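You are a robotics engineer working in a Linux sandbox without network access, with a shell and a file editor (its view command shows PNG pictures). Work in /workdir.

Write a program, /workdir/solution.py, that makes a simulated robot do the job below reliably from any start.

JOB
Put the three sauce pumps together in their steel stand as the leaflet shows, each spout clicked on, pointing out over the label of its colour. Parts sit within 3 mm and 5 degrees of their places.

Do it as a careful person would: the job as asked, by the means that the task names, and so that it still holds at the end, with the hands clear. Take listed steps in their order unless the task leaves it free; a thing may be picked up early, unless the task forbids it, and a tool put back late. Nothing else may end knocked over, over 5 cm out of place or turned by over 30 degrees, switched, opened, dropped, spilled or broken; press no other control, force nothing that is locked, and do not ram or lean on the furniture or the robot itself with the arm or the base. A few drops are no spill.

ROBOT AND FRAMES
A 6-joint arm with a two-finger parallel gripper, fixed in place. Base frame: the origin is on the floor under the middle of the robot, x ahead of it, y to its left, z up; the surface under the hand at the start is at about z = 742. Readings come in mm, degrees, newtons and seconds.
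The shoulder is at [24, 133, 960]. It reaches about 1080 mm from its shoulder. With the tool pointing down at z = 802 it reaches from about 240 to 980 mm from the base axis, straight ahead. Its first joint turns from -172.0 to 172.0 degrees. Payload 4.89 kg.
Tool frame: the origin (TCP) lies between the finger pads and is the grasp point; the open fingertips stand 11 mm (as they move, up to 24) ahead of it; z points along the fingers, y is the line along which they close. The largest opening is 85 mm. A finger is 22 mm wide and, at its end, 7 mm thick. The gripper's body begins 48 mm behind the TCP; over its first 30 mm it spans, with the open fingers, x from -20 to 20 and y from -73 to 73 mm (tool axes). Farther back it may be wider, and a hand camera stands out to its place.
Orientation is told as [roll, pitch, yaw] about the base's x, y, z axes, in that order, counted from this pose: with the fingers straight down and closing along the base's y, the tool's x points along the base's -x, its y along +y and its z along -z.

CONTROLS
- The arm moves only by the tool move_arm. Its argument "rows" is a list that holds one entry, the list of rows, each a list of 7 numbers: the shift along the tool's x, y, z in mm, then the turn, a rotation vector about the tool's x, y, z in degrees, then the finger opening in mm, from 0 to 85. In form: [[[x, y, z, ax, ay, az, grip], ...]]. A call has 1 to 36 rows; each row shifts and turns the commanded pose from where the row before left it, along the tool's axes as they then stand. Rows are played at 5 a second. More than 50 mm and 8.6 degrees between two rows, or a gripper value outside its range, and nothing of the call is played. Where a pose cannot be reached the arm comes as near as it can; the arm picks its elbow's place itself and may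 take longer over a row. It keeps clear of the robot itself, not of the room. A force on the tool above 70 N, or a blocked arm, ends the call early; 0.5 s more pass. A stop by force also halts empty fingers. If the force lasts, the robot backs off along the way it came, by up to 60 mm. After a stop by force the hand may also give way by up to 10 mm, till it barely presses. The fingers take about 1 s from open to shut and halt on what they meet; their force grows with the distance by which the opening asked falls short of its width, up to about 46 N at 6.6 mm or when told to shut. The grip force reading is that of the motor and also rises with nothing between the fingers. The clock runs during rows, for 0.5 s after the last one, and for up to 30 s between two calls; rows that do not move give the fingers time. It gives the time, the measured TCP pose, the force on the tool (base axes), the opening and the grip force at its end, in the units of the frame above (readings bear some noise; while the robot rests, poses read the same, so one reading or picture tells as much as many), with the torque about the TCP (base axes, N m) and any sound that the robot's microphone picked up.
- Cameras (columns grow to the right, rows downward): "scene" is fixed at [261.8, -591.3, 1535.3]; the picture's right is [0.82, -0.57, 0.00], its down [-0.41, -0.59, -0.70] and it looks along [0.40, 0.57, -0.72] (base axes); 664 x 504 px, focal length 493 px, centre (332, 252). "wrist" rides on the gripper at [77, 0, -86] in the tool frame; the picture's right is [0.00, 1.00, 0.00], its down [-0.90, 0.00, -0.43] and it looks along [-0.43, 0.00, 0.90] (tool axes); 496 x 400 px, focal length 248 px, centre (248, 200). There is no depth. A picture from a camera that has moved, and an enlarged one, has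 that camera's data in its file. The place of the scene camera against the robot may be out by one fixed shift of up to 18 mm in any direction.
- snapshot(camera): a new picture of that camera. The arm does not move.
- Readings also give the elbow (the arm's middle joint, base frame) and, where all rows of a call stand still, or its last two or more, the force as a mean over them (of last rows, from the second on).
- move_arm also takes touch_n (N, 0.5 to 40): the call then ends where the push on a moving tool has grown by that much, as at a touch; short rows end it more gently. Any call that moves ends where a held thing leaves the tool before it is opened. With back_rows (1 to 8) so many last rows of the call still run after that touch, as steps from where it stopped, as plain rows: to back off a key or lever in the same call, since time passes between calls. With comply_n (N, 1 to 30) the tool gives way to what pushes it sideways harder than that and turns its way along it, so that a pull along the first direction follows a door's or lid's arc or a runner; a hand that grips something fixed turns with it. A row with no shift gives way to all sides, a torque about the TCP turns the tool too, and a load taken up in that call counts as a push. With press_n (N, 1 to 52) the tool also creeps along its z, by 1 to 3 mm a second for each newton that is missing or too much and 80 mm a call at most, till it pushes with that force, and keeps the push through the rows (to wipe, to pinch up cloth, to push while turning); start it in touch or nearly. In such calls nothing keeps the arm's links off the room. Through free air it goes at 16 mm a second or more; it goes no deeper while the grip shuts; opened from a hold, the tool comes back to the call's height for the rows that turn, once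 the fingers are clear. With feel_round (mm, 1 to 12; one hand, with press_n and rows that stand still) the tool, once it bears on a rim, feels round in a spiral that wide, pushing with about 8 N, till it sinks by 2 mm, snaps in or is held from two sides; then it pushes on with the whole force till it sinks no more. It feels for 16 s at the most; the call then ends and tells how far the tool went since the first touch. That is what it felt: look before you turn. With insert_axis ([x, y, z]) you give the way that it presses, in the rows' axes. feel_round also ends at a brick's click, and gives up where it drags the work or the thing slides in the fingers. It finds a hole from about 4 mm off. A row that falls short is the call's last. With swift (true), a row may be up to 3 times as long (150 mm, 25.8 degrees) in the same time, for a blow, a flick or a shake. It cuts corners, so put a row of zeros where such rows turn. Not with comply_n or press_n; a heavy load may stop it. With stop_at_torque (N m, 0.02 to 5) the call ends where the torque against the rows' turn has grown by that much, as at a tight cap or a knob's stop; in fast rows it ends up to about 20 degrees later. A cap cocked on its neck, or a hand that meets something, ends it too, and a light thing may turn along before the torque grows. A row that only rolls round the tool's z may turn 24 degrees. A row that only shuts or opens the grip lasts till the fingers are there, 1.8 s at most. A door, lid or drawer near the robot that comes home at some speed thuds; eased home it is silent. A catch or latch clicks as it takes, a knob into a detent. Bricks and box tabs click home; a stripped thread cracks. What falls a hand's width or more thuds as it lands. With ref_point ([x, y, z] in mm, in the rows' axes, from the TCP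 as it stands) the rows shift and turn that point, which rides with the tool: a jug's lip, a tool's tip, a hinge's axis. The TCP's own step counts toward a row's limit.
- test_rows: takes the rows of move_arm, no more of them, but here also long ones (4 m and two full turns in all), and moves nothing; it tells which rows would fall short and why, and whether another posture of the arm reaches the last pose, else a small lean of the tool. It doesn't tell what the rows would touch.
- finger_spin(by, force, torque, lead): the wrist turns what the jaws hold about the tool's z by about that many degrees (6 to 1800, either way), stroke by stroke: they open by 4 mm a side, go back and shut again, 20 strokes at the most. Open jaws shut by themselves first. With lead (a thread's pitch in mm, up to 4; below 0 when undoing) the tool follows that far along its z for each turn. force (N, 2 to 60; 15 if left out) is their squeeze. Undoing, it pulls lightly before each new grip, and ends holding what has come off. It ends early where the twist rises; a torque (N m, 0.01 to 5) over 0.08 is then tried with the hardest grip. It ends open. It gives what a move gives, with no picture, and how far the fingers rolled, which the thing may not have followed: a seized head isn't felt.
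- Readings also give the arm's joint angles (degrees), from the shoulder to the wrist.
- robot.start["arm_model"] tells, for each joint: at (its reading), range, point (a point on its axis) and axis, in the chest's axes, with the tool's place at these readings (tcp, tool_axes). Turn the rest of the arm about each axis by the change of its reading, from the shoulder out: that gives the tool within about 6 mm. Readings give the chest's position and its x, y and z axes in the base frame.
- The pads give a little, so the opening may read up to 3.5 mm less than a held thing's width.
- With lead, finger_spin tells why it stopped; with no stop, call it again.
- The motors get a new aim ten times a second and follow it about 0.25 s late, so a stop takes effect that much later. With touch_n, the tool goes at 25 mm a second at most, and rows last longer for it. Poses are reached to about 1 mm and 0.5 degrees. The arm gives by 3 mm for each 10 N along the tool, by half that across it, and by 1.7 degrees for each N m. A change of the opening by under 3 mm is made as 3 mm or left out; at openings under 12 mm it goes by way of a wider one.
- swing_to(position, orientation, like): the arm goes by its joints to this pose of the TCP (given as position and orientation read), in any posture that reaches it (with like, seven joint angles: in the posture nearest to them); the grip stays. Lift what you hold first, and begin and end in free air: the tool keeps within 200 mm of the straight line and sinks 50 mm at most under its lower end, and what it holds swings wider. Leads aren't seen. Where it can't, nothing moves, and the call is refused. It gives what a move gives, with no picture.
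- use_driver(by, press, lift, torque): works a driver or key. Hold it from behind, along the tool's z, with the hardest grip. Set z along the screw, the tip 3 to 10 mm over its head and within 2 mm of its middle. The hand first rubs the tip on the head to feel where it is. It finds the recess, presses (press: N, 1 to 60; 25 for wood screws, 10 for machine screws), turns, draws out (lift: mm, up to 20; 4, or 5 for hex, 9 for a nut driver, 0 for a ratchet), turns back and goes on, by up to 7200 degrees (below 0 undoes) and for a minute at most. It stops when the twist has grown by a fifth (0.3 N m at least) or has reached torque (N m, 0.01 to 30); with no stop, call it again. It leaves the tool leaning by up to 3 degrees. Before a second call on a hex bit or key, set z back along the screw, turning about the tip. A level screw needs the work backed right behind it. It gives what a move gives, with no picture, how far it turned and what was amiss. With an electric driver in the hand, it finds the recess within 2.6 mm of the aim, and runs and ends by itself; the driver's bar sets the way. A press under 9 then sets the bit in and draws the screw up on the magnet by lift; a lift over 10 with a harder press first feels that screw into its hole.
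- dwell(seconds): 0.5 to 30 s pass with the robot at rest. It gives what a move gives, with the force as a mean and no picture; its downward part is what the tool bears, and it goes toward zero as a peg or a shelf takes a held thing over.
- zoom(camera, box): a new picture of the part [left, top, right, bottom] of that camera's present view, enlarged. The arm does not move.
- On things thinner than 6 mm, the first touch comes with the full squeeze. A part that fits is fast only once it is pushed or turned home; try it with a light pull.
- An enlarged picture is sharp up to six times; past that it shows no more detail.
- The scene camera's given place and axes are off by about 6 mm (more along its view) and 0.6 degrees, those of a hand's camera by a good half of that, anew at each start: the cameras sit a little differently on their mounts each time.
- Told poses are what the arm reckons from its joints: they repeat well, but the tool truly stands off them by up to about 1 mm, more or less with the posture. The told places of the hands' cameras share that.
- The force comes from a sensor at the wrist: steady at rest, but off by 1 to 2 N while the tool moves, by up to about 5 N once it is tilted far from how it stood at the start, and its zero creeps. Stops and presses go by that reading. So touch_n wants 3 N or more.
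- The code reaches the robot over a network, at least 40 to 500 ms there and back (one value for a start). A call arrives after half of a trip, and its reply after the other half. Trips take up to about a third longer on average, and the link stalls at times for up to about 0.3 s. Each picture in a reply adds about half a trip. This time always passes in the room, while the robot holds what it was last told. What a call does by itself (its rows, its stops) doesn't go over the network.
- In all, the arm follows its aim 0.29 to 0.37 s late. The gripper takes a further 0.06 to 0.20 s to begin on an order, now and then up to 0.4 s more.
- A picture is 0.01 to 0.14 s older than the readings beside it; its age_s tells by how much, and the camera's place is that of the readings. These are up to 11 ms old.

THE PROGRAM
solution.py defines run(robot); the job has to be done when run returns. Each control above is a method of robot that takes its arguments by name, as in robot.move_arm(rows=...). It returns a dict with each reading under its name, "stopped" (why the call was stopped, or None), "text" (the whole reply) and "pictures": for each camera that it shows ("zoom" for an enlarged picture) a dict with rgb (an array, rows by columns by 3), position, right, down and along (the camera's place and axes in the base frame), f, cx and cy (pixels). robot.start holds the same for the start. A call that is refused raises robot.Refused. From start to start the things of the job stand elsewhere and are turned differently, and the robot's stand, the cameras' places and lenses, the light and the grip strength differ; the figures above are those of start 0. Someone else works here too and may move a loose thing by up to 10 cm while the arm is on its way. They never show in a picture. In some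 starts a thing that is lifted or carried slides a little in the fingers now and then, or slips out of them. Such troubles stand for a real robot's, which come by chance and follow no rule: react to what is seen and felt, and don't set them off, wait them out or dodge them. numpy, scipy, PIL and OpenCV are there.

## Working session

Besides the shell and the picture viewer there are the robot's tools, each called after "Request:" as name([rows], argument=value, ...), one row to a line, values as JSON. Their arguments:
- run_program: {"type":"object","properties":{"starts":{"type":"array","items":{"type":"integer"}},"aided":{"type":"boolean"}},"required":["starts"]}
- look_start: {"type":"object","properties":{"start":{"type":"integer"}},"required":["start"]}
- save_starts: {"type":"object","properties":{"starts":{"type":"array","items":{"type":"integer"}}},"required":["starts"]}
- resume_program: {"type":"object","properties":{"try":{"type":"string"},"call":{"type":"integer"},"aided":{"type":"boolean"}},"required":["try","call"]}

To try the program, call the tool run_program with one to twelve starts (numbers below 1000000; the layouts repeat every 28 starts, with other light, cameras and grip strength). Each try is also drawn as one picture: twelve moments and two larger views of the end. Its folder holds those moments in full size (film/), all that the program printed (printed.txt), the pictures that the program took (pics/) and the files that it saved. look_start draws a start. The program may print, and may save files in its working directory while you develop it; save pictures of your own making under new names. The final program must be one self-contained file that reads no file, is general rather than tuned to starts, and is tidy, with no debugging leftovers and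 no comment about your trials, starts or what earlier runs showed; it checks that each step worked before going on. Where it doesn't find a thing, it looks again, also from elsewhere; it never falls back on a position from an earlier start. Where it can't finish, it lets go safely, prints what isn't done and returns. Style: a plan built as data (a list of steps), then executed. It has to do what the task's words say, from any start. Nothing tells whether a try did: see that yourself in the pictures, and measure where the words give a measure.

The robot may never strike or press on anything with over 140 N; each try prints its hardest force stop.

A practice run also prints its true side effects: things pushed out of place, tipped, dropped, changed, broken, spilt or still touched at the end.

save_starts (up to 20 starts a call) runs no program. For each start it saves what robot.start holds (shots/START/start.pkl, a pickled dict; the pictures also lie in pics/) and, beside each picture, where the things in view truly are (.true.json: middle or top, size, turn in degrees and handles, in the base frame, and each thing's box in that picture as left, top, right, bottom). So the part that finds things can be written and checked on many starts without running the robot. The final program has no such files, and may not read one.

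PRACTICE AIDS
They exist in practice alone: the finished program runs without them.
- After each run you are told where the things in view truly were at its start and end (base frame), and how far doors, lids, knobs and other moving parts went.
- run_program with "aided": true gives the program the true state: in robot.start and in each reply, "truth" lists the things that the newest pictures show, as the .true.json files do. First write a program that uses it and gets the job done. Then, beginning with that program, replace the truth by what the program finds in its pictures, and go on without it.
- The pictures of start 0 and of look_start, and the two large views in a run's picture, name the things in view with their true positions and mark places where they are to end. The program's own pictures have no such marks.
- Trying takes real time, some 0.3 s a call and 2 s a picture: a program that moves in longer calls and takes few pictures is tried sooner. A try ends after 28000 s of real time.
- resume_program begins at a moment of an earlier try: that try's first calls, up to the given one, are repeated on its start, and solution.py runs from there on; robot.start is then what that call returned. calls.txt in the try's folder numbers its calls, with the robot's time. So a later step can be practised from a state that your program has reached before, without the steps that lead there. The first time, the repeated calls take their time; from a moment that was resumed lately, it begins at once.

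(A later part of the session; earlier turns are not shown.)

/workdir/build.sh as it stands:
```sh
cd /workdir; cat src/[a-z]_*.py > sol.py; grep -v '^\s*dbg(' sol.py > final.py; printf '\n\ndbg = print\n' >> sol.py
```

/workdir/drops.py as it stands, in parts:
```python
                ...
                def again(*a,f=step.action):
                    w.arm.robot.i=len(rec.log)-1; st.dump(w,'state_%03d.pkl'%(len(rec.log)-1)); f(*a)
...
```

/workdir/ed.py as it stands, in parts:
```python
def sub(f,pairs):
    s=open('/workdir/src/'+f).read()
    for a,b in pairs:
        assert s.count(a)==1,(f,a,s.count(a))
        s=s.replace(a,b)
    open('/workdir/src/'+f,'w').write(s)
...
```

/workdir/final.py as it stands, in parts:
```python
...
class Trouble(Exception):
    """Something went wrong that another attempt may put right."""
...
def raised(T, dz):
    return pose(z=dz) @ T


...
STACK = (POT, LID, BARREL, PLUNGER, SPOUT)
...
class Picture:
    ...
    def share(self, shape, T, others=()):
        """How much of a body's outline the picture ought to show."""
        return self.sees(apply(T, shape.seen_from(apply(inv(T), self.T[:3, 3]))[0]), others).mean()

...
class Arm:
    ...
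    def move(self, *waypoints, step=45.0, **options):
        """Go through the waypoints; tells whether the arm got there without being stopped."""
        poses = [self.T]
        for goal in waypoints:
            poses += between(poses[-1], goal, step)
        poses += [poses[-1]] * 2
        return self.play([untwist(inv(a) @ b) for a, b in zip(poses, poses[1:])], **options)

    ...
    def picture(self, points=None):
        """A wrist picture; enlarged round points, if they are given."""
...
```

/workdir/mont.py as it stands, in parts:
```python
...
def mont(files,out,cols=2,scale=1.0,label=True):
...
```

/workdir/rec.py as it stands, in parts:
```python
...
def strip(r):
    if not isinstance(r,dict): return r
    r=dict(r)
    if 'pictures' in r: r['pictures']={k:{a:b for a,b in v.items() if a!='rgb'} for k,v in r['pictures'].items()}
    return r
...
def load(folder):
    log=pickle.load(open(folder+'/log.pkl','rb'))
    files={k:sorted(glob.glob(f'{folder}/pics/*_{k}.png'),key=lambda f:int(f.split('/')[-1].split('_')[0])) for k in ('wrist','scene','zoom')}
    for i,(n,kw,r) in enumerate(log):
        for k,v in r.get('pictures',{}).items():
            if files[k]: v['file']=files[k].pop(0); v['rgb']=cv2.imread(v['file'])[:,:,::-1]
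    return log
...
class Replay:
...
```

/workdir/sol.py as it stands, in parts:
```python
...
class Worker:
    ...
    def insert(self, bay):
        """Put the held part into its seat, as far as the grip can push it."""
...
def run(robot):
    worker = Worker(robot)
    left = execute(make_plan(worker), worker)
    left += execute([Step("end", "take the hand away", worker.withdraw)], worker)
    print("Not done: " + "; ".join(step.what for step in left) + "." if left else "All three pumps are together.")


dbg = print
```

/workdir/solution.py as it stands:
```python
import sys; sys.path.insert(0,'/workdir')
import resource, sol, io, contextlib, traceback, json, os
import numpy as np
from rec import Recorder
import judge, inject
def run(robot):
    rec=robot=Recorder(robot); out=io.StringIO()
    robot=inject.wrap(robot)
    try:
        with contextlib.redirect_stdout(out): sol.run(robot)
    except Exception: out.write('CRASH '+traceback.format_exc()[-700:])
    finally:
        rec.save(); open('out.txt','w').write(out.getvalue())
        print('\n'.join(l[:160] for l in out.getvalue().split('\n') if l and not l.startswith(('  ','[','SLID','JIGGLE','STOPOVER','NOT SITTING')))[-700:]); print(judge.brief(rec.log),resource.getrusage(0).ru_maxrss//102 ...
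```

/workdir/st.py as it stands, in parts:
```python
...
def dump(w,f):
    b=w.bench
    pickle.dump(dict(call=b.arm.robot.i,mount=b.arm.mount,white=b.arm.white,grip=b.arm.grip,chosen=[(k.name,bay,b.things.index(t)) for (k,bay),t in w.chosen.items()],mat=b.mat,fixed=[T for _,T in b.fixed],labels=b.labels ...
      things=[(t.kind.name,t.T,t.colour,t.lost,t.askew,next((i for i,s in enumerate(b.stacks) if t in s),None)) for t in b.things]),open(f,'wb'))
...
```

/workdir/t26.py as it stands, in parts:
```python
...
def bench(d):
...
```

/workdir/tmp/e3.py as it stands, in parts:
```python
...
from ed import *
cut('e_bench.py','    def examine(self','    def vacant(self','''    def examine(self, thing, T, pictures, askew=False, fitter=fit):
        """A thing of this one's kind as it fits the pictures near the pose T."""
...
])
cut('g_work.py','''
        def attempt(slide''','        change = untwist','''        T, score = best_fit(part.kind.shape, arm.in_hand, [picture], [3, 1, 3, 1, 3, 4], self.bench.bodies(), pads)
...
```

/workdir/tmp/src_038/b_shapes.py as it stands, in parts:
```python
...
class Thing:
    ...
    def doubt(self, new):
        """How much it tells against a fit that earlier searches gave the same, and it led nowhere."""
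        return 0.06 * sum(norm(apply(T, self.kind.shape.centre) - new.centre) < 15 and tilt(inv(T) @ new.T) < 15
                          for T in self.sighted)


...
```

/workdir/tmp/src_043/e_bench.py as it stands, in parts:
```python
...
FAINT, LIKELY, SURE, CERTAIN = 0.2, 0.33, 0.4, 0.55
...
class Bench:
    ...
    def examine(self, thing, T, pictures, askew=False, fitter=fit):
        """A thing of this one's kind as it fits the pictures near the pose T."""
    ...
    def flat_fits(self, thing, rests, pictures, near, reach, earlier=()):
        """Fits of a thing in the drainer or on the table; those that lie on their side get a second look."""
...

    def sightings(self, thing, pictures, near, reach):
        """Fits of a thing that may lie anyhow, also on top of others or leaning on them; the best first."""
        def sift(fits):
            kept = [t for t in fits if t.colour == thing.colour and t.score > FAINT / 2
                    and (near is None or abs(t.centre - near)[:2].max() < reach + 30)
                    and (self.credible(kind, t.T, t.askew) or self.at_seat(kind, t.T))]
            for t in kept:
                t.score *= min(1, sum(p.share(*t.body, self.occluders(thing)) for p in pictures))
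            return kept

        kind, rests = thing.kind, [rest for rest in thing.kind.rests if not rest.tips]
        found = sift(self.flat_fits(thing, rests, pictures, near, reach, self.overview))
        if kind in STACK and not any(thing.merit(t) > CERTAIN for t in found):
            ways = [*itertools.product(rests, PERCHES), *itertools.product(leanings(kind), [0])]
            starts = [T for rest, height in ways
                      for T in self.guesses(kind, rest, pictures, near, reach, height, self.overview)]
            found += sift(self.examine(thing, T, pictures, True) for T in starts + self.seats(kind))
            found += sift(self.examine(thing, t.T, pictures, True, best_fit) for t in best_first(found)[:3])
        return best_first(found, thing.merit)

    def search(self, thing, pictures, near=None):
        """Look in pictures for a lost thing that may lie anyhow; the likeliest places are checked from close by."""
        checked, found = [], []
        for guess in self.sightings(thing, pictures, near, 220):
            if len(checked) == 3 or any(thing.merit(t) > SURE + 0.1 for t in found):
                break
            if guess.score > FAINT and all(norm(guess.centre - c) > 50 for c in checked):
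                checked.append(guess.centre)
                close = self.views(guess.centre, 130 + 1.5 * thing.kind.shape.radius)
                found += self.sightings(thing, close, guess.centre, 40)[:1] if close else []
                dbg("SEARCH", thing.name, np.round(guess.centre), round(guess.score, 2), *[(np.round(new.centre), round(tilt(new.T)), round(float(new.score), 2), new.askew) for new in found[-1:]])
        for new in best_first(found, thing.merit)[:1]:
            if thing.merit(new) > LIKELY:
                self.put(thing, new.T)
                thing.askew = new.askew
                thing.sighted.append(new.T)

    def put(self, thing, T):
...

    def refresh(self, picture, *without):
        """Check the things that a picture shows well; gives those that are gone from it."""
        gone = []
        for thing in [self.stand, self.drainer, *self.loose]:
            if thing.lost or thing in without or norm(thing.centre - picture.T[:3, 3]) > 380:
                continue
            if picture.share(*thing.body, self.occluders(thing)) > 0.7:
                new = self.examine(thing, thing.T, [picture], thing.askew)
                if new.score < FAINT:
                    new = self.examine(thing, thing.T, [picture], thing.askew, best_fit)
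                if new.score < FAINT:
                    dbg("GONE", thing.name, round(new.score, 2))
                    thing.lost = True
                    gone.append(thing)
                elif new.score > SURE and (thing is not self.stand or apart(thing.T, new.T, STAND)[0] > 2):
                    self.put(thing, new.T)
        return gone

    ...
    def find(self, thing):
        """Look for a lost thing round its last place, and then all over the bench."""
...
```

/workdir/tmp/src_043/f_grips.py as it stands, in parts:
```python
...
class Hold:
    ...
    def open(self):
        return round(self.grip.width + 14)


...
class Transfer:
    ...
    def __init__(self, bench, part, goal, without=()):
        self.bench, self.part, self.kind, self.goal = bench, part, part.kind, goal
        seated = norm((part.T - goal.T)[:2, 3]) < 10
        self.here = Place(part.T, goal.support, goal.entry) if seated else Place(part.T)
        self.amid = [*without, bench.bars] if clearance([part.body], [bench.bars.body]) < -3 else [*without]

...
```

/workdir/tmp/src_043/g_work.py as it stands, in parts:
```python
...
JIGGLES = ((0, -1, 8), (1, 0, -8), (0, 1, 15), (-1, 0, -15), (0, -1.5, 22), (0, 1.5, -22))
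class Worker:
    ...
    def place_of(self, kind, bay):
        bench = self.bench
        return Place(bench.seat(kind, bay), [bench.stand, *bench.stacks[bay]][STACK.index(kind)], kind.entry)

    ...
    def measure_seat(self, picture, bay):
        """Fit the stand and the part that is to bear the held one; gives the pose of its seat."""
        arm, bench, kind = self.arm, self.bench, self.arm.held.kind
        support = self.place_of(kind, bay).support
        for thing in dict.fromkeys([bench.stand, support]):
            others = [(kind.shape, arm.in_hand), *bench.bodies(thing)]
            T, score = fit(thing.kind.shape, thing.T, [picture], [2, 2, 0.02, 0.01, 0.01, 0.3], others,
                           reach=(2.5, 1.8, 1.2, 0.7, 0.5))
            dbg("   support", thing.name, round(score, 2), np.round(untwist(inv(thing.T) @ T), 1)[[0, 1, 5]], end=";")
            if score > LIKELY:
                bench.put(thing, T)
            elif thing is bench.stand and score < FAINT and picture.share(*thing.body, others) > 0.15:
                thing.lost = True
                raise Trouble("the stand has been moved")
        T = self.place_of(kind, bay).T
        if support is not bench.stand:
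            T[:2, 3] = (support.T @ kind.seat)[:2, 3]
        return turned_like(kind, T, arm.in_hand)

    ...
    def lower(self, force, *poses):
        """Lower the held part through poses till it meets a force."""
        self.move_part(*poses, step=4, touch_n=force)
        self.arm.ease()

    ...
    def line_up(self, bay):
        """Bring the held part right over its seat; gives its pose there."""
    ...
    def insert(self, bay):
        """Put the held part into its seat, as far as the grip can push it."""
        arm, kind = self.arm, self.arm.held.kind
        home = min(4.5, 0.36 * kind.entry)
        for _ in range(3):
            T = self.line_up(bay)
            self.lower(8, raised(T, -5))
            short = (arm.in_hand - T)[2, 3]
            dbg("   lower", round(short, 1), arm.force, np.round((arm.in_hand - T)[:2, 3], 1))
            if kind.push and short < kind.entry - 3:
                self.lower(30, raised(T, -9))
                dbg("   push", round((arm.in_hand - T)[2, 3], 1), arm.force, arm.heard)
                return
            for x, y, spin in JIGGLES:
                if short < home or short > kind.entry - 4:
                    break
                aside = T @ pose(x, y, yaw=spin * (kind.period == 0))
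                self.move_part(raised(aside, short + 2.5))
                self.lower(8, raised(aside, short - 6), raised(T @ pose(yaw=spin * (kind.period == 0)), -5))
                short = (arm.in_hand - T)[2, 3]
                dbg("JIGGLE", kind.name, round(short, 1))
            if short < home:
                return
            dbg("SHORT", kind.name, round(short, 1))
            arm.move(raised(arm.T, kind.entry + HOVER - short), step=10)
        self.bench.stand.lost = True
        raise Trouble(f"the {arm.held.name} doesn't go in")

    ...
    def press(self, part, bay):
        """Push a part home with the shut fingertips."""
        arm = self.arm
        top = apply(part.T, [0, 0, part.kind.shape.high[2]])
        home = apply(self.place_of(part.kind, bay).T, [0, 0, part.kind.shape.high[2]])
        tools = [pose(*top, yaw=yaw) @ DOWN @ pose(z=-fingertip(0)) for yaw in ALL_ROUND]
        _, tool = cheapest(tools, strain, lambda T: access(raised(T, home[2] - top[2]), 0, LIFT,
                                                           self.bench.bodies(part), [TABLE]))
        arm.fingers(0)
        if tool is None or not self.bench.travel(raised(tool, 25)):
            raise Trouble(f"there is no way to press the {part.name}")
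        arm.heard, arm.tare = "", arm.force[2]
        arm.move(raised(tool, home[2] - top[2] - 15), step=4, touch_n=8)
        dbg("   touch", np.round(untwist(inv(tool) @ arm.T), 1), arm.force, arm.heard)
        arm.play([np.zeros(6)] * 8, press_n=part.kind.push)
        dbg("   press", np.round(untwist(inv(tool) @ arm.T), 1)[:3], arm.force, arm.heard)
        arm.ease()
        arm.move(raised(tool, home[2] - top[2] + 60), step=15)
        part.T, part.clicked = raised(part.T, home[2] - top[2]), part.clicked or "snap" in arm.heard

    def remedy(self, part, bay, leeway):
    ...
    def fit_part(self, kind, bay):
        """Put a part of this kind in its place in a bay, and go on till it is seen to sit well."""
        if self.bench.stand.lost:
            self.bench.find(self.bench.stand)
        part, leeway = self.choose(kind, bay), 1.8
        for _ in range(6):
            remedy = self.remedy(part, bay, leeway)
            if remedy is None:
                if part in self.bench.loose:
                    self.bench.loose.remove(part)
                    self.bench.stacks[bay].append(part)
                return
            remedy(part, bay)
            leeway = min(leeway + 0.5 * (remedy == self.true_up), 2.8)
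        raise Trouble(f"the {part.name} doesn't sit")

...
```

View /workdir/tmp/m.png

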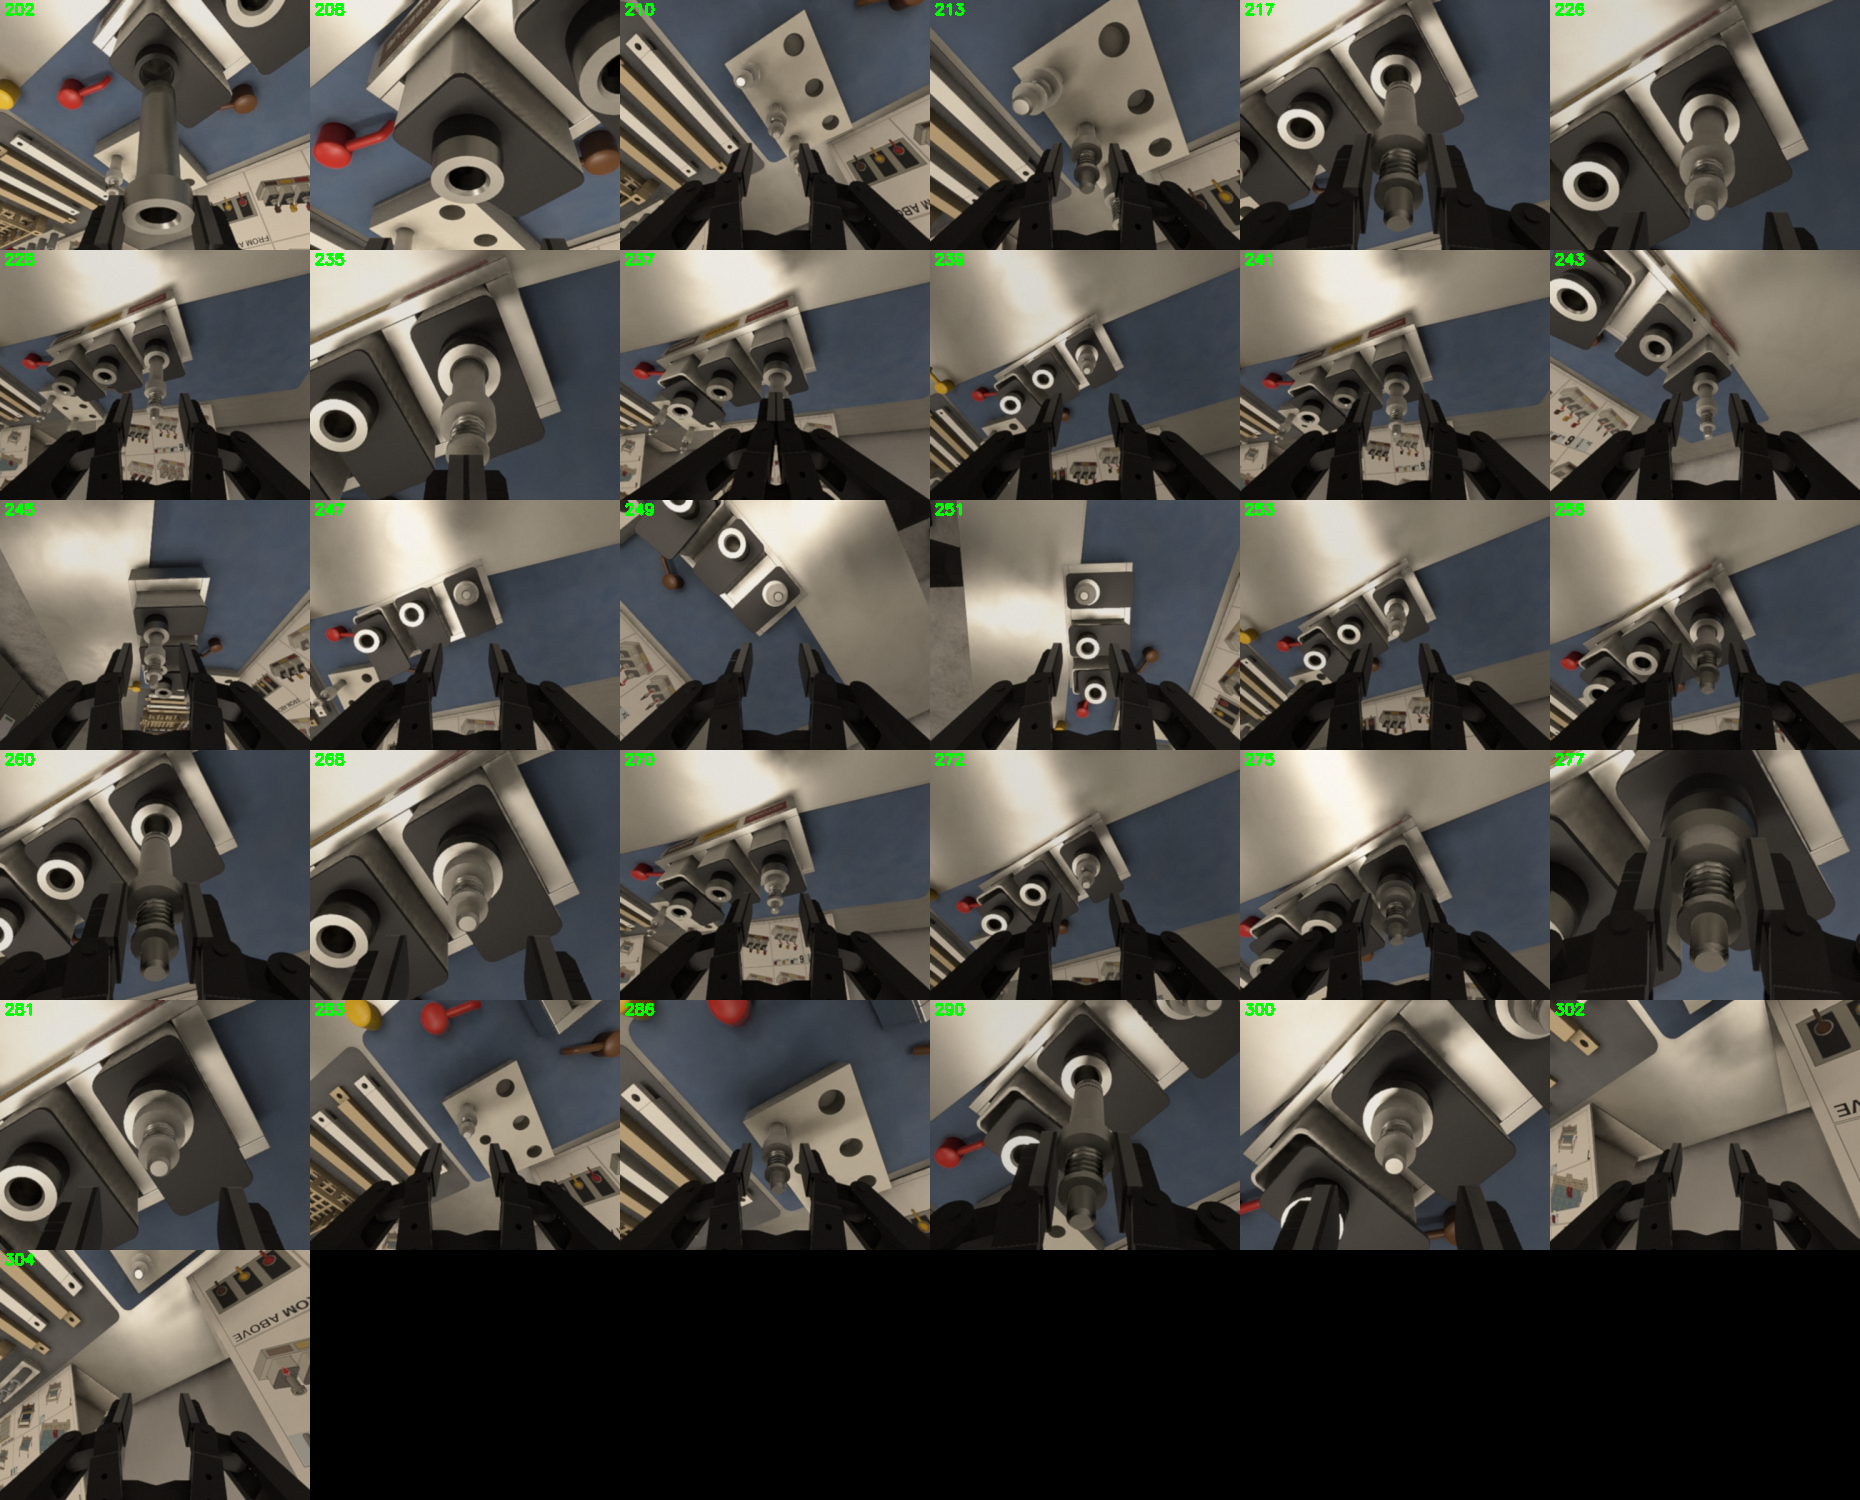

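```bash
cd /workdir; python - <<'E'
import rec,mont,numpy as np,cv2
log=rec.load('runs/044_start116')
ims=[]
for i in (228,237):
    v=list(log[i][2]['pictures'].values())[0]
    im=cv2.resize(np.ascontiguousarray(v['rgb'][60:290,10:320,::-1]),None,fx=2.2,fy=2.2,interpolation=cv2.INTER_CUBIC); cv2.putText(im,str(i),(4,14),0,0.5,(0,255,0),2); ims.append(im)
mont.mont(ims,'tmp/m.png',2)
for i in (219,220,230,231,232,233,234): print(i,log[i][1].keys(),'|'.join(l for l in log[i][2]['text'].split('\n') if not l.startswith(('joint','elbow','chest','opening','finger')))[:420])
E
```

```text
219 dict_keys(['rows', 'touch_n']) time_s: 506.1|position: [574.9, -17.7, 953.4]|orientation: [-0.8, -0.8, -21.6]|ft_force: [-0.4, -0.7, -1.5]|wrist_torque: [0.05, -0.11, 0.0]|stopped in row 10: the force on the tool changed by as much as was asked; the commanded pose now lies on the row's line, as far along as the tool got
220 dict_keys(['rows', 'touch_n']) time_s: 509.0|position: [576.4, -17.8, 933.0]|orientation: [-0.2, -1.0, -21.8]|ft_force: [0.6, -0.2, -1.7]|wrist_torque: [-0.05, -0.19, -0.01]|stopped in row 11: the force on the tool changed by as much as was asked; the commanded pose now lies on the row's line, as far along as the tool got
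230 dict_keys(['rows']) time_s: 526.7|position: [576.7, -19.8, 1013.7]|orientation: [0.3, -0.2, -15.1]|ft_force: [-0.5, -0.9, -0.4]|mean force: [-0.75, -0.41, -0.24]|wrist_torque: [0.09, -0.07, -0.01]
231 dict_keys(['rows', 'touch_n']) time_s: 529.4|position: [577.5, -20.1, 986.3]|orientation: [0.2, -0.3, -15.1]|ft_force: [-0.5, -0.2, -0.5]|wrist_torque: [0.01, -0.05, 0.01]|stopped in row 10: the force on the tool changed by as much as was asked; the commanded pose now lies on the row's line, as far along as the tool got
232 dict_keys(['rows', 'press_n']) time_s: 531.9|position: [578.9, -20.2, 984.4]|orientation: [0.1, -1.0, -15.1]|ft_force: [-4.0, 0.0, 49.0]|mean force: [-3.14, 0.3, 36.06]|wrist_torque: [0.2, -0.03, 0.02]
233 dict_keys(['rows']) time_s: 533.4|position: [578.0, -20.2, 984.6]|orientation: [0.0, -0.6, -15.1]|ft_force: [-2.0, 0.1, 17.2]|mean force: [-2.02, 0.19, 17.06]|wrist_torque: [0.14, -0.02, 0.01]
234 dict_keys(['rows']) time_s: 535.1|position: [576.3, -18.5, 995.9]|orientation: [0.0, 0.5, -15.1]|ft_force: [-0.8, -0.2, -0.7]|mean force: [-0.71, -0.38, -0.39]|wrist_torque: [0.02, -0.09, -0.02]
```

View /workdir/tmp/m.png

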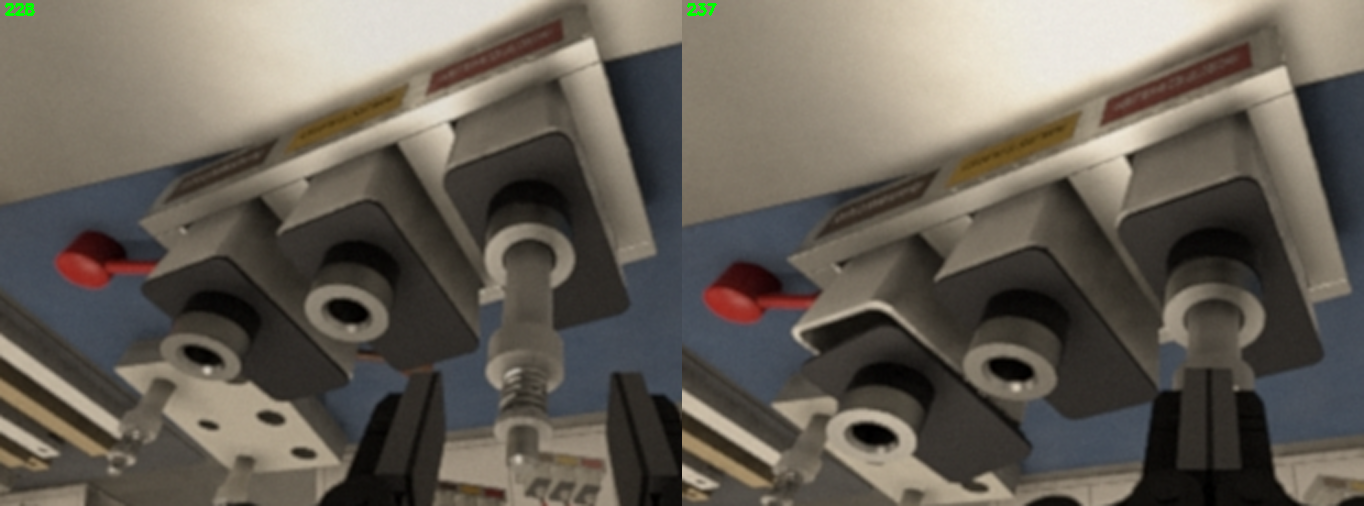

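```bash
cd /workdir; python - <<'E'
import glob,re,collections
rows=[]
for f in sorted(glob.glob('runs/*/out.txt')):
    L=open(f).read().split('\n'); cur=None
    for i,l in enumerate(L):
        m=re.search(r'support (barrel|plunger)',l)
        if m: cur=m.group(1)
        if l.startswith('   push') and cur:
            z=float(l.split()[1]); rows.append((cur,z,f[5:17],L[i-1].split()[1],[x.strip()[:60] for x in L[i+1:i+7] if re.match(r'\s*(sits|NOT|press|touch)',x)]))
for k in('barrel','plunger'):
    R=[r for r in rows if r[0]==k]; print(k,len(R),collections.Counter(int(r[1]//2*2) for r in R))
    for r in R:
        if r[1]>2.5: print('  ',r[1:4],r[4][:4])
E
```

```text
barrel 159 Counter({0: 134, -2: 21, -10: 2, 32: 1, 30: 1})
   (33.8, '044_start116', '54.2') ['sits plunger 0.78 [ 0.6  1.7 45.6] [-1.3  1.8 -0. ]', 'NOT SITTING plunger 0.72 [ 0.5  1.5 45.2] [-1.7  2.  -0. ]', 'touch [-1.  -0.6  2.1 -0.2 -0.3  0.1] [-0.5 -0.2 -0.5]', 'press [-2.4 -0.3  4. ] [-4.  0. 49.]']
   (30.7, '044_start116', '32.1') ['sits plunger 0.15 [-0.6  0.5 32.2] [-0.1  0.7 -0. ]', 'NOT SITTING plunger 0.21 [ 1.1  2.1 54.8] [-1.2 -0.5  0. ]']
plunger 146 Counter({0: 118, -2: 25, 2: 2, -4: 1})
```

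```bash
cd /workdir; python - <<'E'
import glob,re,collections,numpy as np
S=collections.defaultdict(list)
for f in sorted(glob.glob('runs/*/out.txt')):
    if int(f[5:8])<30 or f[5:8]=='042': continue
    for m in re.finditer(r'support (pot|lid|barrel|plunger) ([\d.]+)',open(f).read()): S[m[1]].append((float(m[2]),f[5:17]))
for k,v in S.items():
    v.sort(); print(k,len(v),np.percentile([a for a,_ in v],[5,25,50]),[x for x in v if x[1]!='044_start116'][:6],[a for a,b in v if b=='044_start116'][:8])
E
```

```text
pot 108 [0.   0.62 0.69] [(0.0, '030_start18/'), (0.0, '030_start18/'), (0.0, '030_start2/o'), (0.0, '030_start2/o'), (0.0, '030_start22/'), (0.0, '030_start22/')] [0.68, 0.73, 0.78, 0.79]
lid 100 [0.66   0.7375 0.77  ] [(0.63, '038_start106'), (0.63, '044_start124'), (0.64, '031_start33/'), (0.66, '030_start18/'), (0.66, '044_start121'), (0.66, '044_start122')] [0.71, 0.72, 0.82]
barrel 119 [0.1   0.755 0.79 ] [(0.73, '038_start104'), (0.74, '030_start18/'), (0.74, '030_start2/o'), (0.74, '031_start29/'), (0.74, '038_start104'), (0.74, '039_start109')] [0.08, 0.08, 0.09, 0.09, 0.1, 0.1, 0.1, 0.1]
plunger 100 [0.4895 0.54   0.585 ] [(0.0, '044_start122'), (0.0, '044_start122'), (0.42, '030_start18/'), (0.47, '030_start18/'), (0.48, '038_start105'), (0.49, '030_start2/o')] []
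```

```bash
cd /workdir; python - <<'E'
from ed import *
sub('e_bench.py',[
('''    def sightings(self, thing, pictures, near, reach):
        """Fits of a thing that may lie anyhow, also on top of others or leaning on them; the best first."""
''','''    def sightings(self, thing, pictures, near, reach, hint):
        """Fits of a thing that may lie as hint does or anyhow, also on top of others; the best first."""
'''),
('''        found = sift(self.flat_fits(thing, rests, pictures, near, reach, self.overview))
''','''        found = sift(self.flat_fits(thing, rests, pictures, near, reach, self.overview))
        if hint.T is not None:
            found += sift([self.examine(thing, hint.T, pictures, hint.askew, best_fit)])
'''),
("self.sightings(thing, pictures, near, 220):","self.sightings(thing, pictures, near, 220, thing):"),
("self.sightings(thing, close, guess.centre, 40)[:1]","self.sightings(thing, close, guess.centre, 40, guess)[:1]"),
])
E
sh build.sh; cat > t33.py <<'E'
import sys,sol,rec,io,contextlib
out=io.StringIO()
try:
    with contextlib.redirect_stdout(out): sol.run(rec.Replay(sys.argv[1]))
except rec.End as e: print('END',e)
print('\n'.join(l[:150] for l in out.getvalue().split('\n') if l.startswith(('SEARCH','Trouble','All','Not'))))
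E
time python t33.py runs/044_start116
```

```text
SEARCH pot [742. 396. 786.] 0.62 (array([742., 396., 786.]), 1, 0.81, False)
SEARCH plunger [573. -16. 895.] 0.64 (array([572., -17., 899.]), 2, 0.61, True)
SEARCH plunger [ 842. -366.  798.] 0.53 (array([ 842., -366.,  799.]), 0, 0.49, False)
SEARCH plunger [ 744. -400.  753.] 0.26 (array([ 769., -405.,  786.]), 87, 0.2, True)
SEARCH plunger [ 802. -512.  777.] 0.31 (array([ 801., -521.,  778.]), 127, 0.25, True)
Trouble (fit the plunger of pump 3): the plunger doesn't go in.
SEARCH stand [608. -99. 766.] 0.74 (array([ 608., -100.,  766.]), 0, 0.75, False)
SEARCH plunger [389. 335. 793.] 0.51 (array([389., 335., 794.]), 0, 0.59, False)
Trouble (fit the plunger of pump 3): the plunger doesn't go in.
SEARCH stand [608. -99. 766.] 0.74 (array([608., -99., 766.]), 0, 0.74, False)
SEARCH plunger [391. 334. 794.] 0.54 (array([391., 334., 794.]), 0, 0.59, False)
Trouble (fit the plunger of pump 3): the plunger doesn't go in.
SEARCH stand [ 608. -100.  766.] 0.75 (array([608., -99., 766.]), 0, 0.75, False)
SEARCH plunger [390. 335. 794.] 0.52 (array([390., 335., 794.]), 0, 0.59, False)
Trouble (fit the plunger of pump 3): the plunger doesn't go in.
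SEARCH stand [608. -99. 766.] 0.74 (array([ 608., -100.,  766.]), 0, 0.73, False)
SEARCH plunger [388. 333. 793.] 0.51 (array([387., 334., 793.]), 0, 0.59, False)
Trouble (fit the plunger of pump 3): the plunger doesn't go in.
SEARCH stand [608. -99. 766.] 0.74 (array([ 612., -128.,  766.]), 0, 0.54, False)
SEARCH plunger [389. 334. 794.] 0.52 (array([389., 334., 794.]), 0, 0.57, False)
Trouble (fit the plunger of pump 3): the plunger isn't to be seen in its place.
Not done: fit the plunger of pump 3; fit the spout of pump 1; fit the spout of pump 2; fit the spout of pump 3; look over pump 1; look over pump 2; lo
real	6m43.682s
user	6m45.318s
sys	0m2.500s
```

```bash
cd /workdir; python - <<'E'
from ed import *
sub('e_bench.py',[
('''                thing.askew = new.askew
                thing.sighted.append(new.T)
''','''                thing.askew = new.askew
                thing.sighted += [new.T] if thing in self.loose else []
'''),
('''    def refresh(self, picture, *without):''','''    def doubt(self, support):
        """Note that the stand, or a part in it, isn't where it was; such a part counts as loose again."""
        self.stand.lost = True
        for stack in self.stacks:
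            while support in stack:
                self.loose.append(stack.pop())
                self.loose[-1].lost = True

    def refresh(self, picture, *without):'''),
])
sub('f_grips.py',[("seated = norm((part.T - goal.T)[:2, 3]) < 10","seated = norm((part.T - goal.T)[:2, 3]) < 25")])
sub('g_work.py',[
('''            elif thing is bench.stand and score < FAINT and picture.share(*thing.body, others) > 0.15:
                thing.lost = True
                raise Trouble("the stand has been moved")
''','''            elif score < FAINT and picture.share(*thing.body, others) > 0.15:
                bench.doubt(thing)
                raise Trouble(f"the {thing.name} that is to bear the {arm.held.name} has moved")
'''),
('''        home = min(4.5, 0.36 * kind.entry)
        for _ in range(3):
            T = self.line_up(bay)
            self.lower(8, raised(T, -5))
            short = (arm.in_hand - T)[2, 3]
            dbg("   lower", round(short, 1), arm.force, np.round((arm.in_hand - T)[:2, 3], 1))
            if kind.push and short < kind.entry - 3:
                self.lower(30, raised(T, -9))
                dbg("   push", round((arm.in_hand - T)[2, 3], 1), arm.force, arm.heard)
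                return
            for x, y, spin in JIGGLES:
                if short < home or short > kind.entry - 4:
                    break
''','''        home = min(4.5, 0.36 * kind.entry)
        for last in (False, False, True):
            T = self.line_up(bay)
            self.lower(8, raised(T, -5))
            short = (arm.in_hand - T)[2, 3]
            dbg("   lower", round(short, 1), arm.force, np.round((arm.in_hand - T)[:2, 3], 1))
            if kind.push and short < kind.entry - 3:
                self.lower(30, raised(T, -9))
                short = (arm.in_hand - T)[2, 3]
                dbg("   push", round(short, 1), arm.force, arm.heard)
                if last:
                    return
            for x, y, spin in () if kind.push else JIGGLES:
                if short < home or short > kind.entry - 4:
                    break
'''),
('''        self.bench.stand.lost = True
        raise Trouble(f"the {arm.held.name} doesn't go in")''','''        self.bench.doubt(self.place_of(kind, bay).support)
        raise Trouble(f"the {arm.held.name} doesn't go in")'''),
('''        arm.move(raised(tool, home[2] - top[2] + 60), step=15)
        part.T, part.clicked = raised(part.T, home[2] - top[2]), part.clicked or "snap" in arm.heard
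''','''        part.T = raised(part.T, max(home[2] - top[2], (arm.T - tool)[2, 3]))
        part.clicked = part.clicked or "snap" in arm.heard
        arm.move(raised(arm.T, 60), step=15)
'''),
('''            self.bench.find(self.bench.stand)
        part, leeway''','''            self.bench.find(self.bench.stand)
        for below in STACK[len(self.bench.stacks[bay]):STACK.index(kind)]:
            self.fit_part(below, bay)
        part, leeway'''),
])
E
sh build.sh; awk 'length>120' final.py; grep -n "" runs/044_start116/calls.txt | sed -n '300,304p'; cat res.py
```

```text
300:300 709.9 s zoom
301:301 714.4 s move_arm
302:302 714.6 s snapshot
303:303 717.1 s move_arm
304:304 717.4 s snapshot
import sys; sys.path.insert(0,'/workdir')
import sol, io, contextlib, traceback, json, os, glob, pickle
import numpy as np
from rec import Recorder
import judge, inject, st
STAGES=('lid',)
def run(robot):
    rec=robot=Recorder(robot); out=io.StringIO()
    try:
        with contextlib.redirect_stdout(out):
            f=min(glob.glob('/workdir/tmp/state/*.pkl'),key=lambda f:np.linalg.norm(pickle.load(open(f,'rb'))['arm'][:3,3]-robot.start['position']))
            w=st.restore(f,robot)
            first=inject.first(w) if hasattr(inject,'first') else None
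            done=lambda s: len(w.bench.stacks[s.arguments[1]])>sol.STACK.index(s.arguments[0])
            left=sol.execute([s for s in sol.make_plan(w) if s.stage in STAGES and not done(s)],w); print('left',[s.what for s in left])
    except Exception: out.write('CRASH '+traceback.format_exc()[-700:])
    finally:
        rec.save(); open('out.txt','w').write(out.getvalue())
        print('\n'.join(l[:160] for l in out.getvalue().split('\n') if not l.startswith(("[","  ")))[-1800:])
```

```bash
cd /workdir; mkdir -p tmp/old; cat tmp/src_043/[a-z]_*.py > tmp/old/sol.py; printf '\n\ndbg = lambda *a,**k: None\n' >> tmp/old/sol.py; rm -f tmp/state/*.pkl; echo runs/044_start116 > tmp/state/overview
cat > t34.py <<'E'
import sys; sys.path.insert(0,'tmp/old')
import sol,rec,st
run,what,out=sys.argv[1:4]
oc=sol.carry_out
def co(step,w):
    if step.what==what: st.dump(w,out); print('call',w.arm.robot.i); raise SystemExit
    return oc(step,w)
sol.carry_out=co
sol.run(rec.Replay(run))
E
time python t34.py runs/044_start116 "fit the plunger of pump 3" tmp/state/s116.pkl; sed -i "s/^STAGES=.*/STAGES=('plunger','spout')/" res.py; cp res.py solution.py; nproc; uptime
```

```text
Trouble (fit the pot of pump 1): the pot isn't between the fingers.
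call 300
2
 06:37:43 up 15:23,  0 users,  load average: 0.93, 0.80, 0.91
real	2m2.440s
user	2m3.293s
sys	0m1.246s
```

Request:
resume_program(try="044_start116", call=300)

```text
start 116: the program ran to its end; ended at 866 s after 34 calls; force stops 0; side effects: sauce plunger2 is still touched; picture: runs/045_start116/film.png
truly, at the start (base frame, mm): sauce pump stand middle [608.0, -99.0, 766.0], turned -82.0 degrees; sauce pot middle [779.0, -50.0, 786.0], turned 137.0 degrees; pump lid middle [745.0, 167.0, 755.0], turned 157.0 degrees; pump barrel middle [721.0, -298.0, 800.0], turned -93.0 degrees; pump plunger middle [718.0, -360.0, 798.0], turned -93.0 degrees; sauce pot middle [695.0, 377.0, 786.0], turned -16.0 degrees; pump lid middle [399.0, 20.0, 753.0], turned -37.0 degrees; pump barrel middle [951.0, -422.0, 794.0], turned 112.0 degrees; pump plunger middle [780.0, -363.0, 798.0], turned -93.0 degrees; sauce pot middle [978.0, 202.0, 785.0], turned 157.0 degrees; pump lid middle [585.0, 337.0, 755.0], turned 174.0 degrees; pump barrel middle [851.0, -463.0, 796.0], turned -11.0 degrees; pump plunger middle [842.0, -365.0, 798.0], turned -93.0 degrees; red spout middle [607.0, -312.0, 755.0], turned 165.0 degrees; yellow spout middle [524.0, -408.0, 754.0], turned -84.0 degrees; brown spout middle [739.0, -173.0, 755.0], turned -23.0 degrees
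truly, at the end (base frame, mm): sauce pump stand middle [608.0, -99.0, 766.0], turned -82.0 degrees; sauce pot middle [607.0, -99.0, 794.0], turned 99.0 degrees; pump lid middle [607.0, -98.0, 846.0], turned -81.0 degrees; pump barrel middle [574.0, -17.0, 819.0], turned -65.0 degrees; pump plunger middle [586.0, -102.0, 867.0], turned -97.0 degrees; sauce pot middle [596.0, -13.0, 794.0], turned -82.0 degrees; pump lid middle [596.0, -13.0, 846.0], turned -82.0 degrees; pump barrel middle [614.0, -188.0, 825.0], turned 96.0 degrees; pump plunger middle [574.0, -17.0, 867.0], turned -78.0 degrees; sauce pot middle [621.0, -183.0, 794.0], turned -82.0 degrees; pump lid middle [632.0, -181.0, 853.0], turned -79.0 degrees; pump barrel middle [586.0, -102.0, 819.0], turned 11.0 degrees; pump plunger middle [596.0, -188.0, 949.0], turned -97.0 degrees; red spout middle [607.0, -312.0, 755.0], turned 165.0 degrees; yellow spout middle [524.0, -408.0, 754.0], turned -84.0 degrees; brown spout middle [739.0, -173.0, 755.0], turned -23.0 degrees
MOVED plunger 0.11
SEARCH plunger [ 842. -366.  798.] 0.53 (array([ 842., -366.,  799.]), 0, 0.48, False)
SEARCH plunger [ 748. -611.  794.] 0.28 (array([ 769., -628.,  760.]), 89, 0.23, True)
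SEARCH plunger [ 840. -315.  794.] 0.33 (array([ 842., -367.,  799.]), 1, 0.52, False)
CRASH /workdir/sol.py", line 1759, in put_in
KeyError: 'wrist'
```

```bash
cd /workdir; sed -i "s/^    try:$/    robot.start['pictures']=robot.robot.snapshot(camera='wrist')['pictures']\n    try:/" res.py; cp res.py solution.py
```

```text
(no output)
```

Request:
resume_program(try="044_start116", call=300)

```text
start 116: the program ran to its end; ended at 1712 s after 212 calls; force stops 0; side effects: none; picture: runs/046_start116/film.png
truly, at the start (base frame, mm): sauce pump stand middle [608.0, -99.0, 766.0], turned -82.0 degrees; sauce pot middle [779.0, -50.0, 786.0], turned 137.0 degrees; pump lid middle [745.0, 167.0, 755.0], turned 157.0 degrees; pump barrel middle [721.0, -298.0, 800.0], turned -93.0 degrees; pump plunger middle [718.0, -360.0, 798.0], turned -93.0 degrees; sauce pot middle [695.0, 377.0, 786.0], turned -16.0 degrees; pump lid middle [399.0, 20.0, 753.0], turned -37.0 degrees; pump barrel middle [951.0, -422.0, 794.0], turned 112.0 degrees; pump plunger middle [780.0, -363.0, 798.0], turned -93.0 degrees; sauce pot middle [978.0, 202.0, 785.0], turned 157.0 degrees; pump lid middle [585.0, 337.0, 755.0], turned 174.0 degrees; pump barrel middle [851.0, -463.0, 796.0], turned -11.0 degrees; pump plunger middle [842.0, -365.0, 798.0], turned -93.0 degrees; red spout middle [607.0, -312.0, 755.0], turned 165.0 degrees; yellow spout middle [524.0, -408.0, 754.0], turned -84.0 degrees; brown spout middle [739.0, -173.0, 755.0], turned -23.0 degrees
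truly, at the end (base frame, mm): sauce pump stand middle [608.0, -99.0, 766.0], turned -82.0 degrees; sauce pot middle [607.0, -99.0, 794.0], turned 99.0 degrees; pump lid middle [607.0, -98.0, 846.0], turned -81.0 degrees; pump barrel middle [574.0, -17.0, 819.0], turned -65.0 degrees; pump plunger middle [586.0, -102.0, 867.0], turned -97.0 degrees; sauce pot middle [596.0, -13.0, 794.0], turned -82.0 degrees; pump lid middle [596.0, -13.0, 846.0], turned -82.0 degrees; pump barrel middle [583.0, -178.0, 808.0], turned 109.0 degrees; pump plunger middle [574.0, -17.0, 867.0], turned -78.0 degrees; sauce pot middle [621.0, -183.0, 795.0], turned -82.0 degrees; pump lid middle [622.0, -186.0, 809.0], turned -165.0 degrees; pump barrel middle [586.0, -102.0, 819.0], turned 11.0 degrees; red spout middle [607.0, -312.0, 755.0], turned 165.0 degrees; yellow spout middle [524.0, -408.0, 754.0], turned -84.0 degrees; brown spout middle [739.0, -173.0, 755.0], turned -23.0 degrees; short rail middle [705.0, -473.0, 749.0], turned 0.0 degrees
EARCH barrel [ 611. -188.  825.] 0.62 (array([ 613., -189.,  826.]), 10, 0.78, True)
NOT SITTING barrel 0.15 [ 0.6 -1.5 70.5] [0.3 0.2 0. ]
Trouble (fit the plunger of pump 3): the barrel isn't to be seen in its place.
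SEARCH barrel [593. -60. 844.] 0.48 (array([595., -58., 838.]), 90, 0.36, True)
SEARCH barrel [ 612. -142.  801.] 0.45 (array([ 618., -140.,  811.]), 89, 0.52, True)
SEARCH barrel [ 594. -143.  853.] 0.28 (array([ 603., -143.,  798.]), 92, 0.49, True)
Trouble (fit the plunger of pump 3): the barrel can't be got at.
SEARCH barrel [598. -57. 821.] 0.49 (array([590., -52., 810.]), 91, 0.44, True)
SEARCH barrel [ 612. -147.  809.] 0.4 (array([ 604., -139.,  855.]), 88, 0.34, True)
SEARCH barrel [ 507. -366.  787.] 0.33 (array([ 535., -395.,  793.]), 147, 0.27, True)
Trouble (fit the plunger of pump 3): the barrel can't be got at.
SEARCH barrel [588. -52. 804.] 0.38 (array([606., -56., 805.]), 92, 0.44, True)
SEARCH barrel [ 558. -218.  827.] 0.31 (array([ 565., -246.,  757.]), 87, 0.2, False)
SEARCH barrel [ 583. -270.  783.] 0.26 (array([ 595., -293.,  765.]), 87, 0.28, True)
Trouble (fit the plunger of pump 3): the barrel can't be got at.
SEARCH barrel [ 567. -148.  848.] 0.34 (array([ 570., -146.,  795.]), 180, 0.26, False)
SEARCH barrel [ 631. -138.  795.] 0.27 (array([ 651., -137.,  795.]), 180, 0.22, False)
SEARCH barrel [598.  22. 797.] 0.32 (array([597.,  58., 757.]), 86, 0.22, False)
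SEARCH barrel [ 584. -156.  795.] 0.32 (array([ 615., -142.,  812.]), 88, 0.49, True)
SEARCH barrel [ 783. -331.  781.] 0.31 (array([ 781., -302.,  821.]), 3, 0.34, True)
SEARCH barrel [ 686. -449.  757.] 0.24 (array([ 676., -472.,  755.]), 87, 0.45, True)
left ['fit the plunger of pump 3', 'fit the spout of pump 1', 'fit the spout of pump 2', 'fit the spout of pump 3']
```

```bash
cd /workdir; sed -n '5,36p' runs/046_start116/out.txt | cut -c1-170; python - <<'E'
import rec,mont,numpy as np,cv2
log=rec.load('runs/046_start116')
I=[i for i,(n,k,r) in enumerate(log) if n in('zoom','snapshot')]
print(I)
for i,(n,k,r) in enumerate(log):
    if n=='move_arm' and 55<i<95: print(i,round(r['time_s']),*[round(v) for v in r['position']],'o',*[round(v) for v in r['orientation']],'f',*r['ft_force'],'g',r['opening'],'S' if r.get('stopped') else '', len(k['rows'][0]))
E
```

```text
   plunger [ 843. -367.  799.] lean 1
   round 0.62 [-1.   0.2  0.   0.2  0.4 -0.4]   grip 25.6 [ 1.   0.5 -0.6  0.1  0.   0.4] [-0.3 -0.3  0.1]
   hand 0.77 [ 0.9  0.  -0.2 -0.1  0.8 -0.1]
   support stand 0.75 [-0.2  0.2 -0. ];   support barrel 0.09 [-1.4  1.1 -0. ];Trouble (fit the plunger of pump 3): the barrel that is to bear the plunger has moved.
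SEARCH stand [ 608. -100.  766.] 0.74 (array([ 608., -100.,  766.]), 0, 0.72, False)
SEARCH barrel [ 611. -188.  825.] 0.62 (array([ 613., -189.,  826.]), 10, 0.78, True)
   look barrel 0.69 [ 1.3  0.2  0.9  0.1 -1.  -0.1]
   barrel [ 613. -189.  827.] lean 11
   round 0.82 [-0.7  1.3 -1.2  0.7  0.7 -0. ]   grip 36.0 [-0.8 -0.6 -0.1  0.1 -0.3 -0.4] [0.4 0.1 0.3]
   hand 0.81 [-0.8 -1.   1.7 -0.4  1.1 -0.1]
   support stand 0.75 [-0.2  0.4  0. ];   support lid 0.4 [ 0.9 -0.5  0.1]; off 2.8
   lower -3.6 [-0.4 -0.3 -0.4] [0.4 1.3]
   centre [0.2 0.7] 0.0 [-0.4 -0.3 -0.4]   centre [-0.4  0.7] 0.0 [-0.7 -2.  -0.7]   centre [0.4 0.2] -0.0 [-0.4 -1.5 -0.8]
   sits barrel 0.19 [ 2.6  7.  -2.6] [-0.2  0.6 -0. ]
NOT SITTING barrel 0.15 [ 0.6 -1.5 70.5] [0.3 0.2 0. ]
Trouble (fit the plunger of pump 3): the barrel isn't to be seen in its place.
SEARCH barrel [593. -60. 844.] 0.48 (array([595., -58., 838.]), 90, 0.36, True)
SEARCH barrel [ 612. -142.  801.] 0.45 (array([ 618., -140.,  811.]), 89, 0.52, True)
SEARCH barrel [ 594. -143.  853.] 0.28 (array([ 603., -143.,  798.]), 92, 0.49, True)
   look barrel 0.57 [-1.4  8.  -4.7 -0.7  0.8 -0.7]
Trouble (fit the plunger of pump 3): the barrel can't be got at.
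SEARCH barrel [598. -57. 821.] 0.49 (array([590., -52., 810.]), 91, 0.44, True)
SEARCH barrel [ 612. -147.  809.] 0.4 (array([ 604., -139.,  855.]), 88, 0.34, True)
SEARCH barrel [ 507. -366.  787.] 0.33 (array([ 535., -395.,  793.]), 147, 0.27, True)
Trouble (fit the plunger of pump 3): the barrel can't be got at.
SEARCH barrel [588. -52. 804.] 0.38 (array([606., -56., 805.]), 92, 0.44, True)
SEARCH barrel [ 558. -218.  827.] 0.31 (array([ 565., -246.,  757.]), 87, 0.2, False)
SEARCH barrel [ 583. -270.  783.] 0.26 (array([ 595., -293.,  765.]), 87, 0.28, True)
Trouble (fit the plunger of pump 3): the barrel can't be got at.
SEARCH barrel [ 567. -148.  848.] 0.34 (array([ 570., -146.,  795.]), 180, 0.26, False)
SEARCH barrel [ 631. -138.  795.] 0.27 (array([ 651., -137.,  795.]), 180, 0.22, False)
SEARCH barrel [598.  22. 797.] 0.32 (array([597.,  58., 757.]), 86, 0.22, False)
[2, 4, 6, 8, 10, 12, 14, 16, 19, 23, 29, 31, 33, 35, 37, 39, 41, 43, 45, 47, 49, 51, 53, 56, 60, 67, 69, 71, 73, 75, 77, 79, 81, 83, 85, 87, 89, 91, 93, 95, 97, 99, 101, 103, 105, 107, 109, 111, 113, 115, 117, 119, 121, 123, 125, 127, 129, 131, 133, 135, 137, 139, 141, 143, 145, 147, 149, 151, 153, 155, 157, 159, 161, 163, 165, 167, 169, 171, 173, 175, 177, 179, 181, 183, 185, 187, 189, 191, 193, 195, 197, 199, 201, 203, 205, 207, 210]
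57 912 606 -180 892 o -1 -11 -51 f 0.4 0.1 0.3 g 36.0  1
58 915 606 -180 927 o -1 -11 -51 f -0.1 -0.3 -1.7 g 36.0  7
59 918 599 -188 1002 o 0 0 -37 f -0.6 -0.5 -1.6 g 36.0  9
61 920 597 -190 1004 o -1 -1 -37 f -0.4 -0.1 -1.5 g 36.0  3
62 928 598 -188 883 o 0 -1 -37 f -0.4 -0.3 -0.4 g 36.0  33
63 929 599 -188 883 o 0 -2 -37 f -0.7 -2.0 -0.7 g 36.0  3
64 931 598 -187 883 o 0 -2 -37 f -0.4 -1.5 -0.8 g 36.0  3
65 932 598 -187 883 o 0 -2 -37 f -0.4 -0.8 -0.1 g 49.9  1
66 934 597 -185 952 o 0 -2 -37 f -0.3 -0.5 -0.5 g 49.9  7
68 938 526 -148 944 o 0 -19 -29 f 0.7 -0.2 -0.1 g 49.9  6
70 941 581 -178 985 o 0 -5 -29 f -0.5 -0.3 -0.4 g 49.9  4
72 944 584 -201 986 o 0 -5 41 f 0.1 -0.6 -0.2 g 49.9  11
74 949 601 -170 986 o 0 -5 -100 f -0.7 -0.7 -0.4 g 49.9  20
76 984 638 -74 954 o 0 10 -18 f -1.3 -0.4 -0.4 g 49.9  15
78 989 613 -72 944 o 0 -16 82 f -1.0 -1.1 -0.4 g 49.9  20
80 995 593 -57 944 o 0 -16 -88 f 0.2 -0.1 0.3 g 49.9  26
82 1017 654 -162 911 o 0 11 -25 f -1.2 -0.9 -0.5 g 49.9  17
84 1020 647 -110 911 o 0 11 15 f -1.1 -0.9 -0.9 g 49.9  8
86 1024 609 -173 969 o 0 10 -95 f -0.5 -0.5 -0.8 g 49.9  16
88 1044 610 -151 961 o 0 -4 -25 f -0.6 -0.3 -0.6 g 49.9  13
90 1048 628 -110 963 o 0 10 44 f -0.8 -0.3 -0.5 g 49.9  13
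92 1054 592 -161 961 o 0 -4 -96 f 0.0 0.0 -0.2 g 49.9  22
94 1081 663 -137 920 o -1 -1 98 f -0.4 -0.6 -0.1 g 28.0  29
```

```bash
cd /workdir; python - <<'E'
import rec,mont,numpy as np,cv2
log=rec.load('runs/046_start116')
ims=[]
for i in (23,49,56,60,67,69):
    v=list(log[i][2]['pictures'].values())[0]
    im=cv2.resize(np.ascontiguousarray(v['rgb'][:,:,::-1]),(434,350),interpolation=cv2.INTER_AREA); cv2.putText(im,str(i),(4,14),0,0.5,(0,255,0),2); ims.append(im)
mont.mont(ims,'tmp/m.png',3)
E
```

```text
(no output)
```

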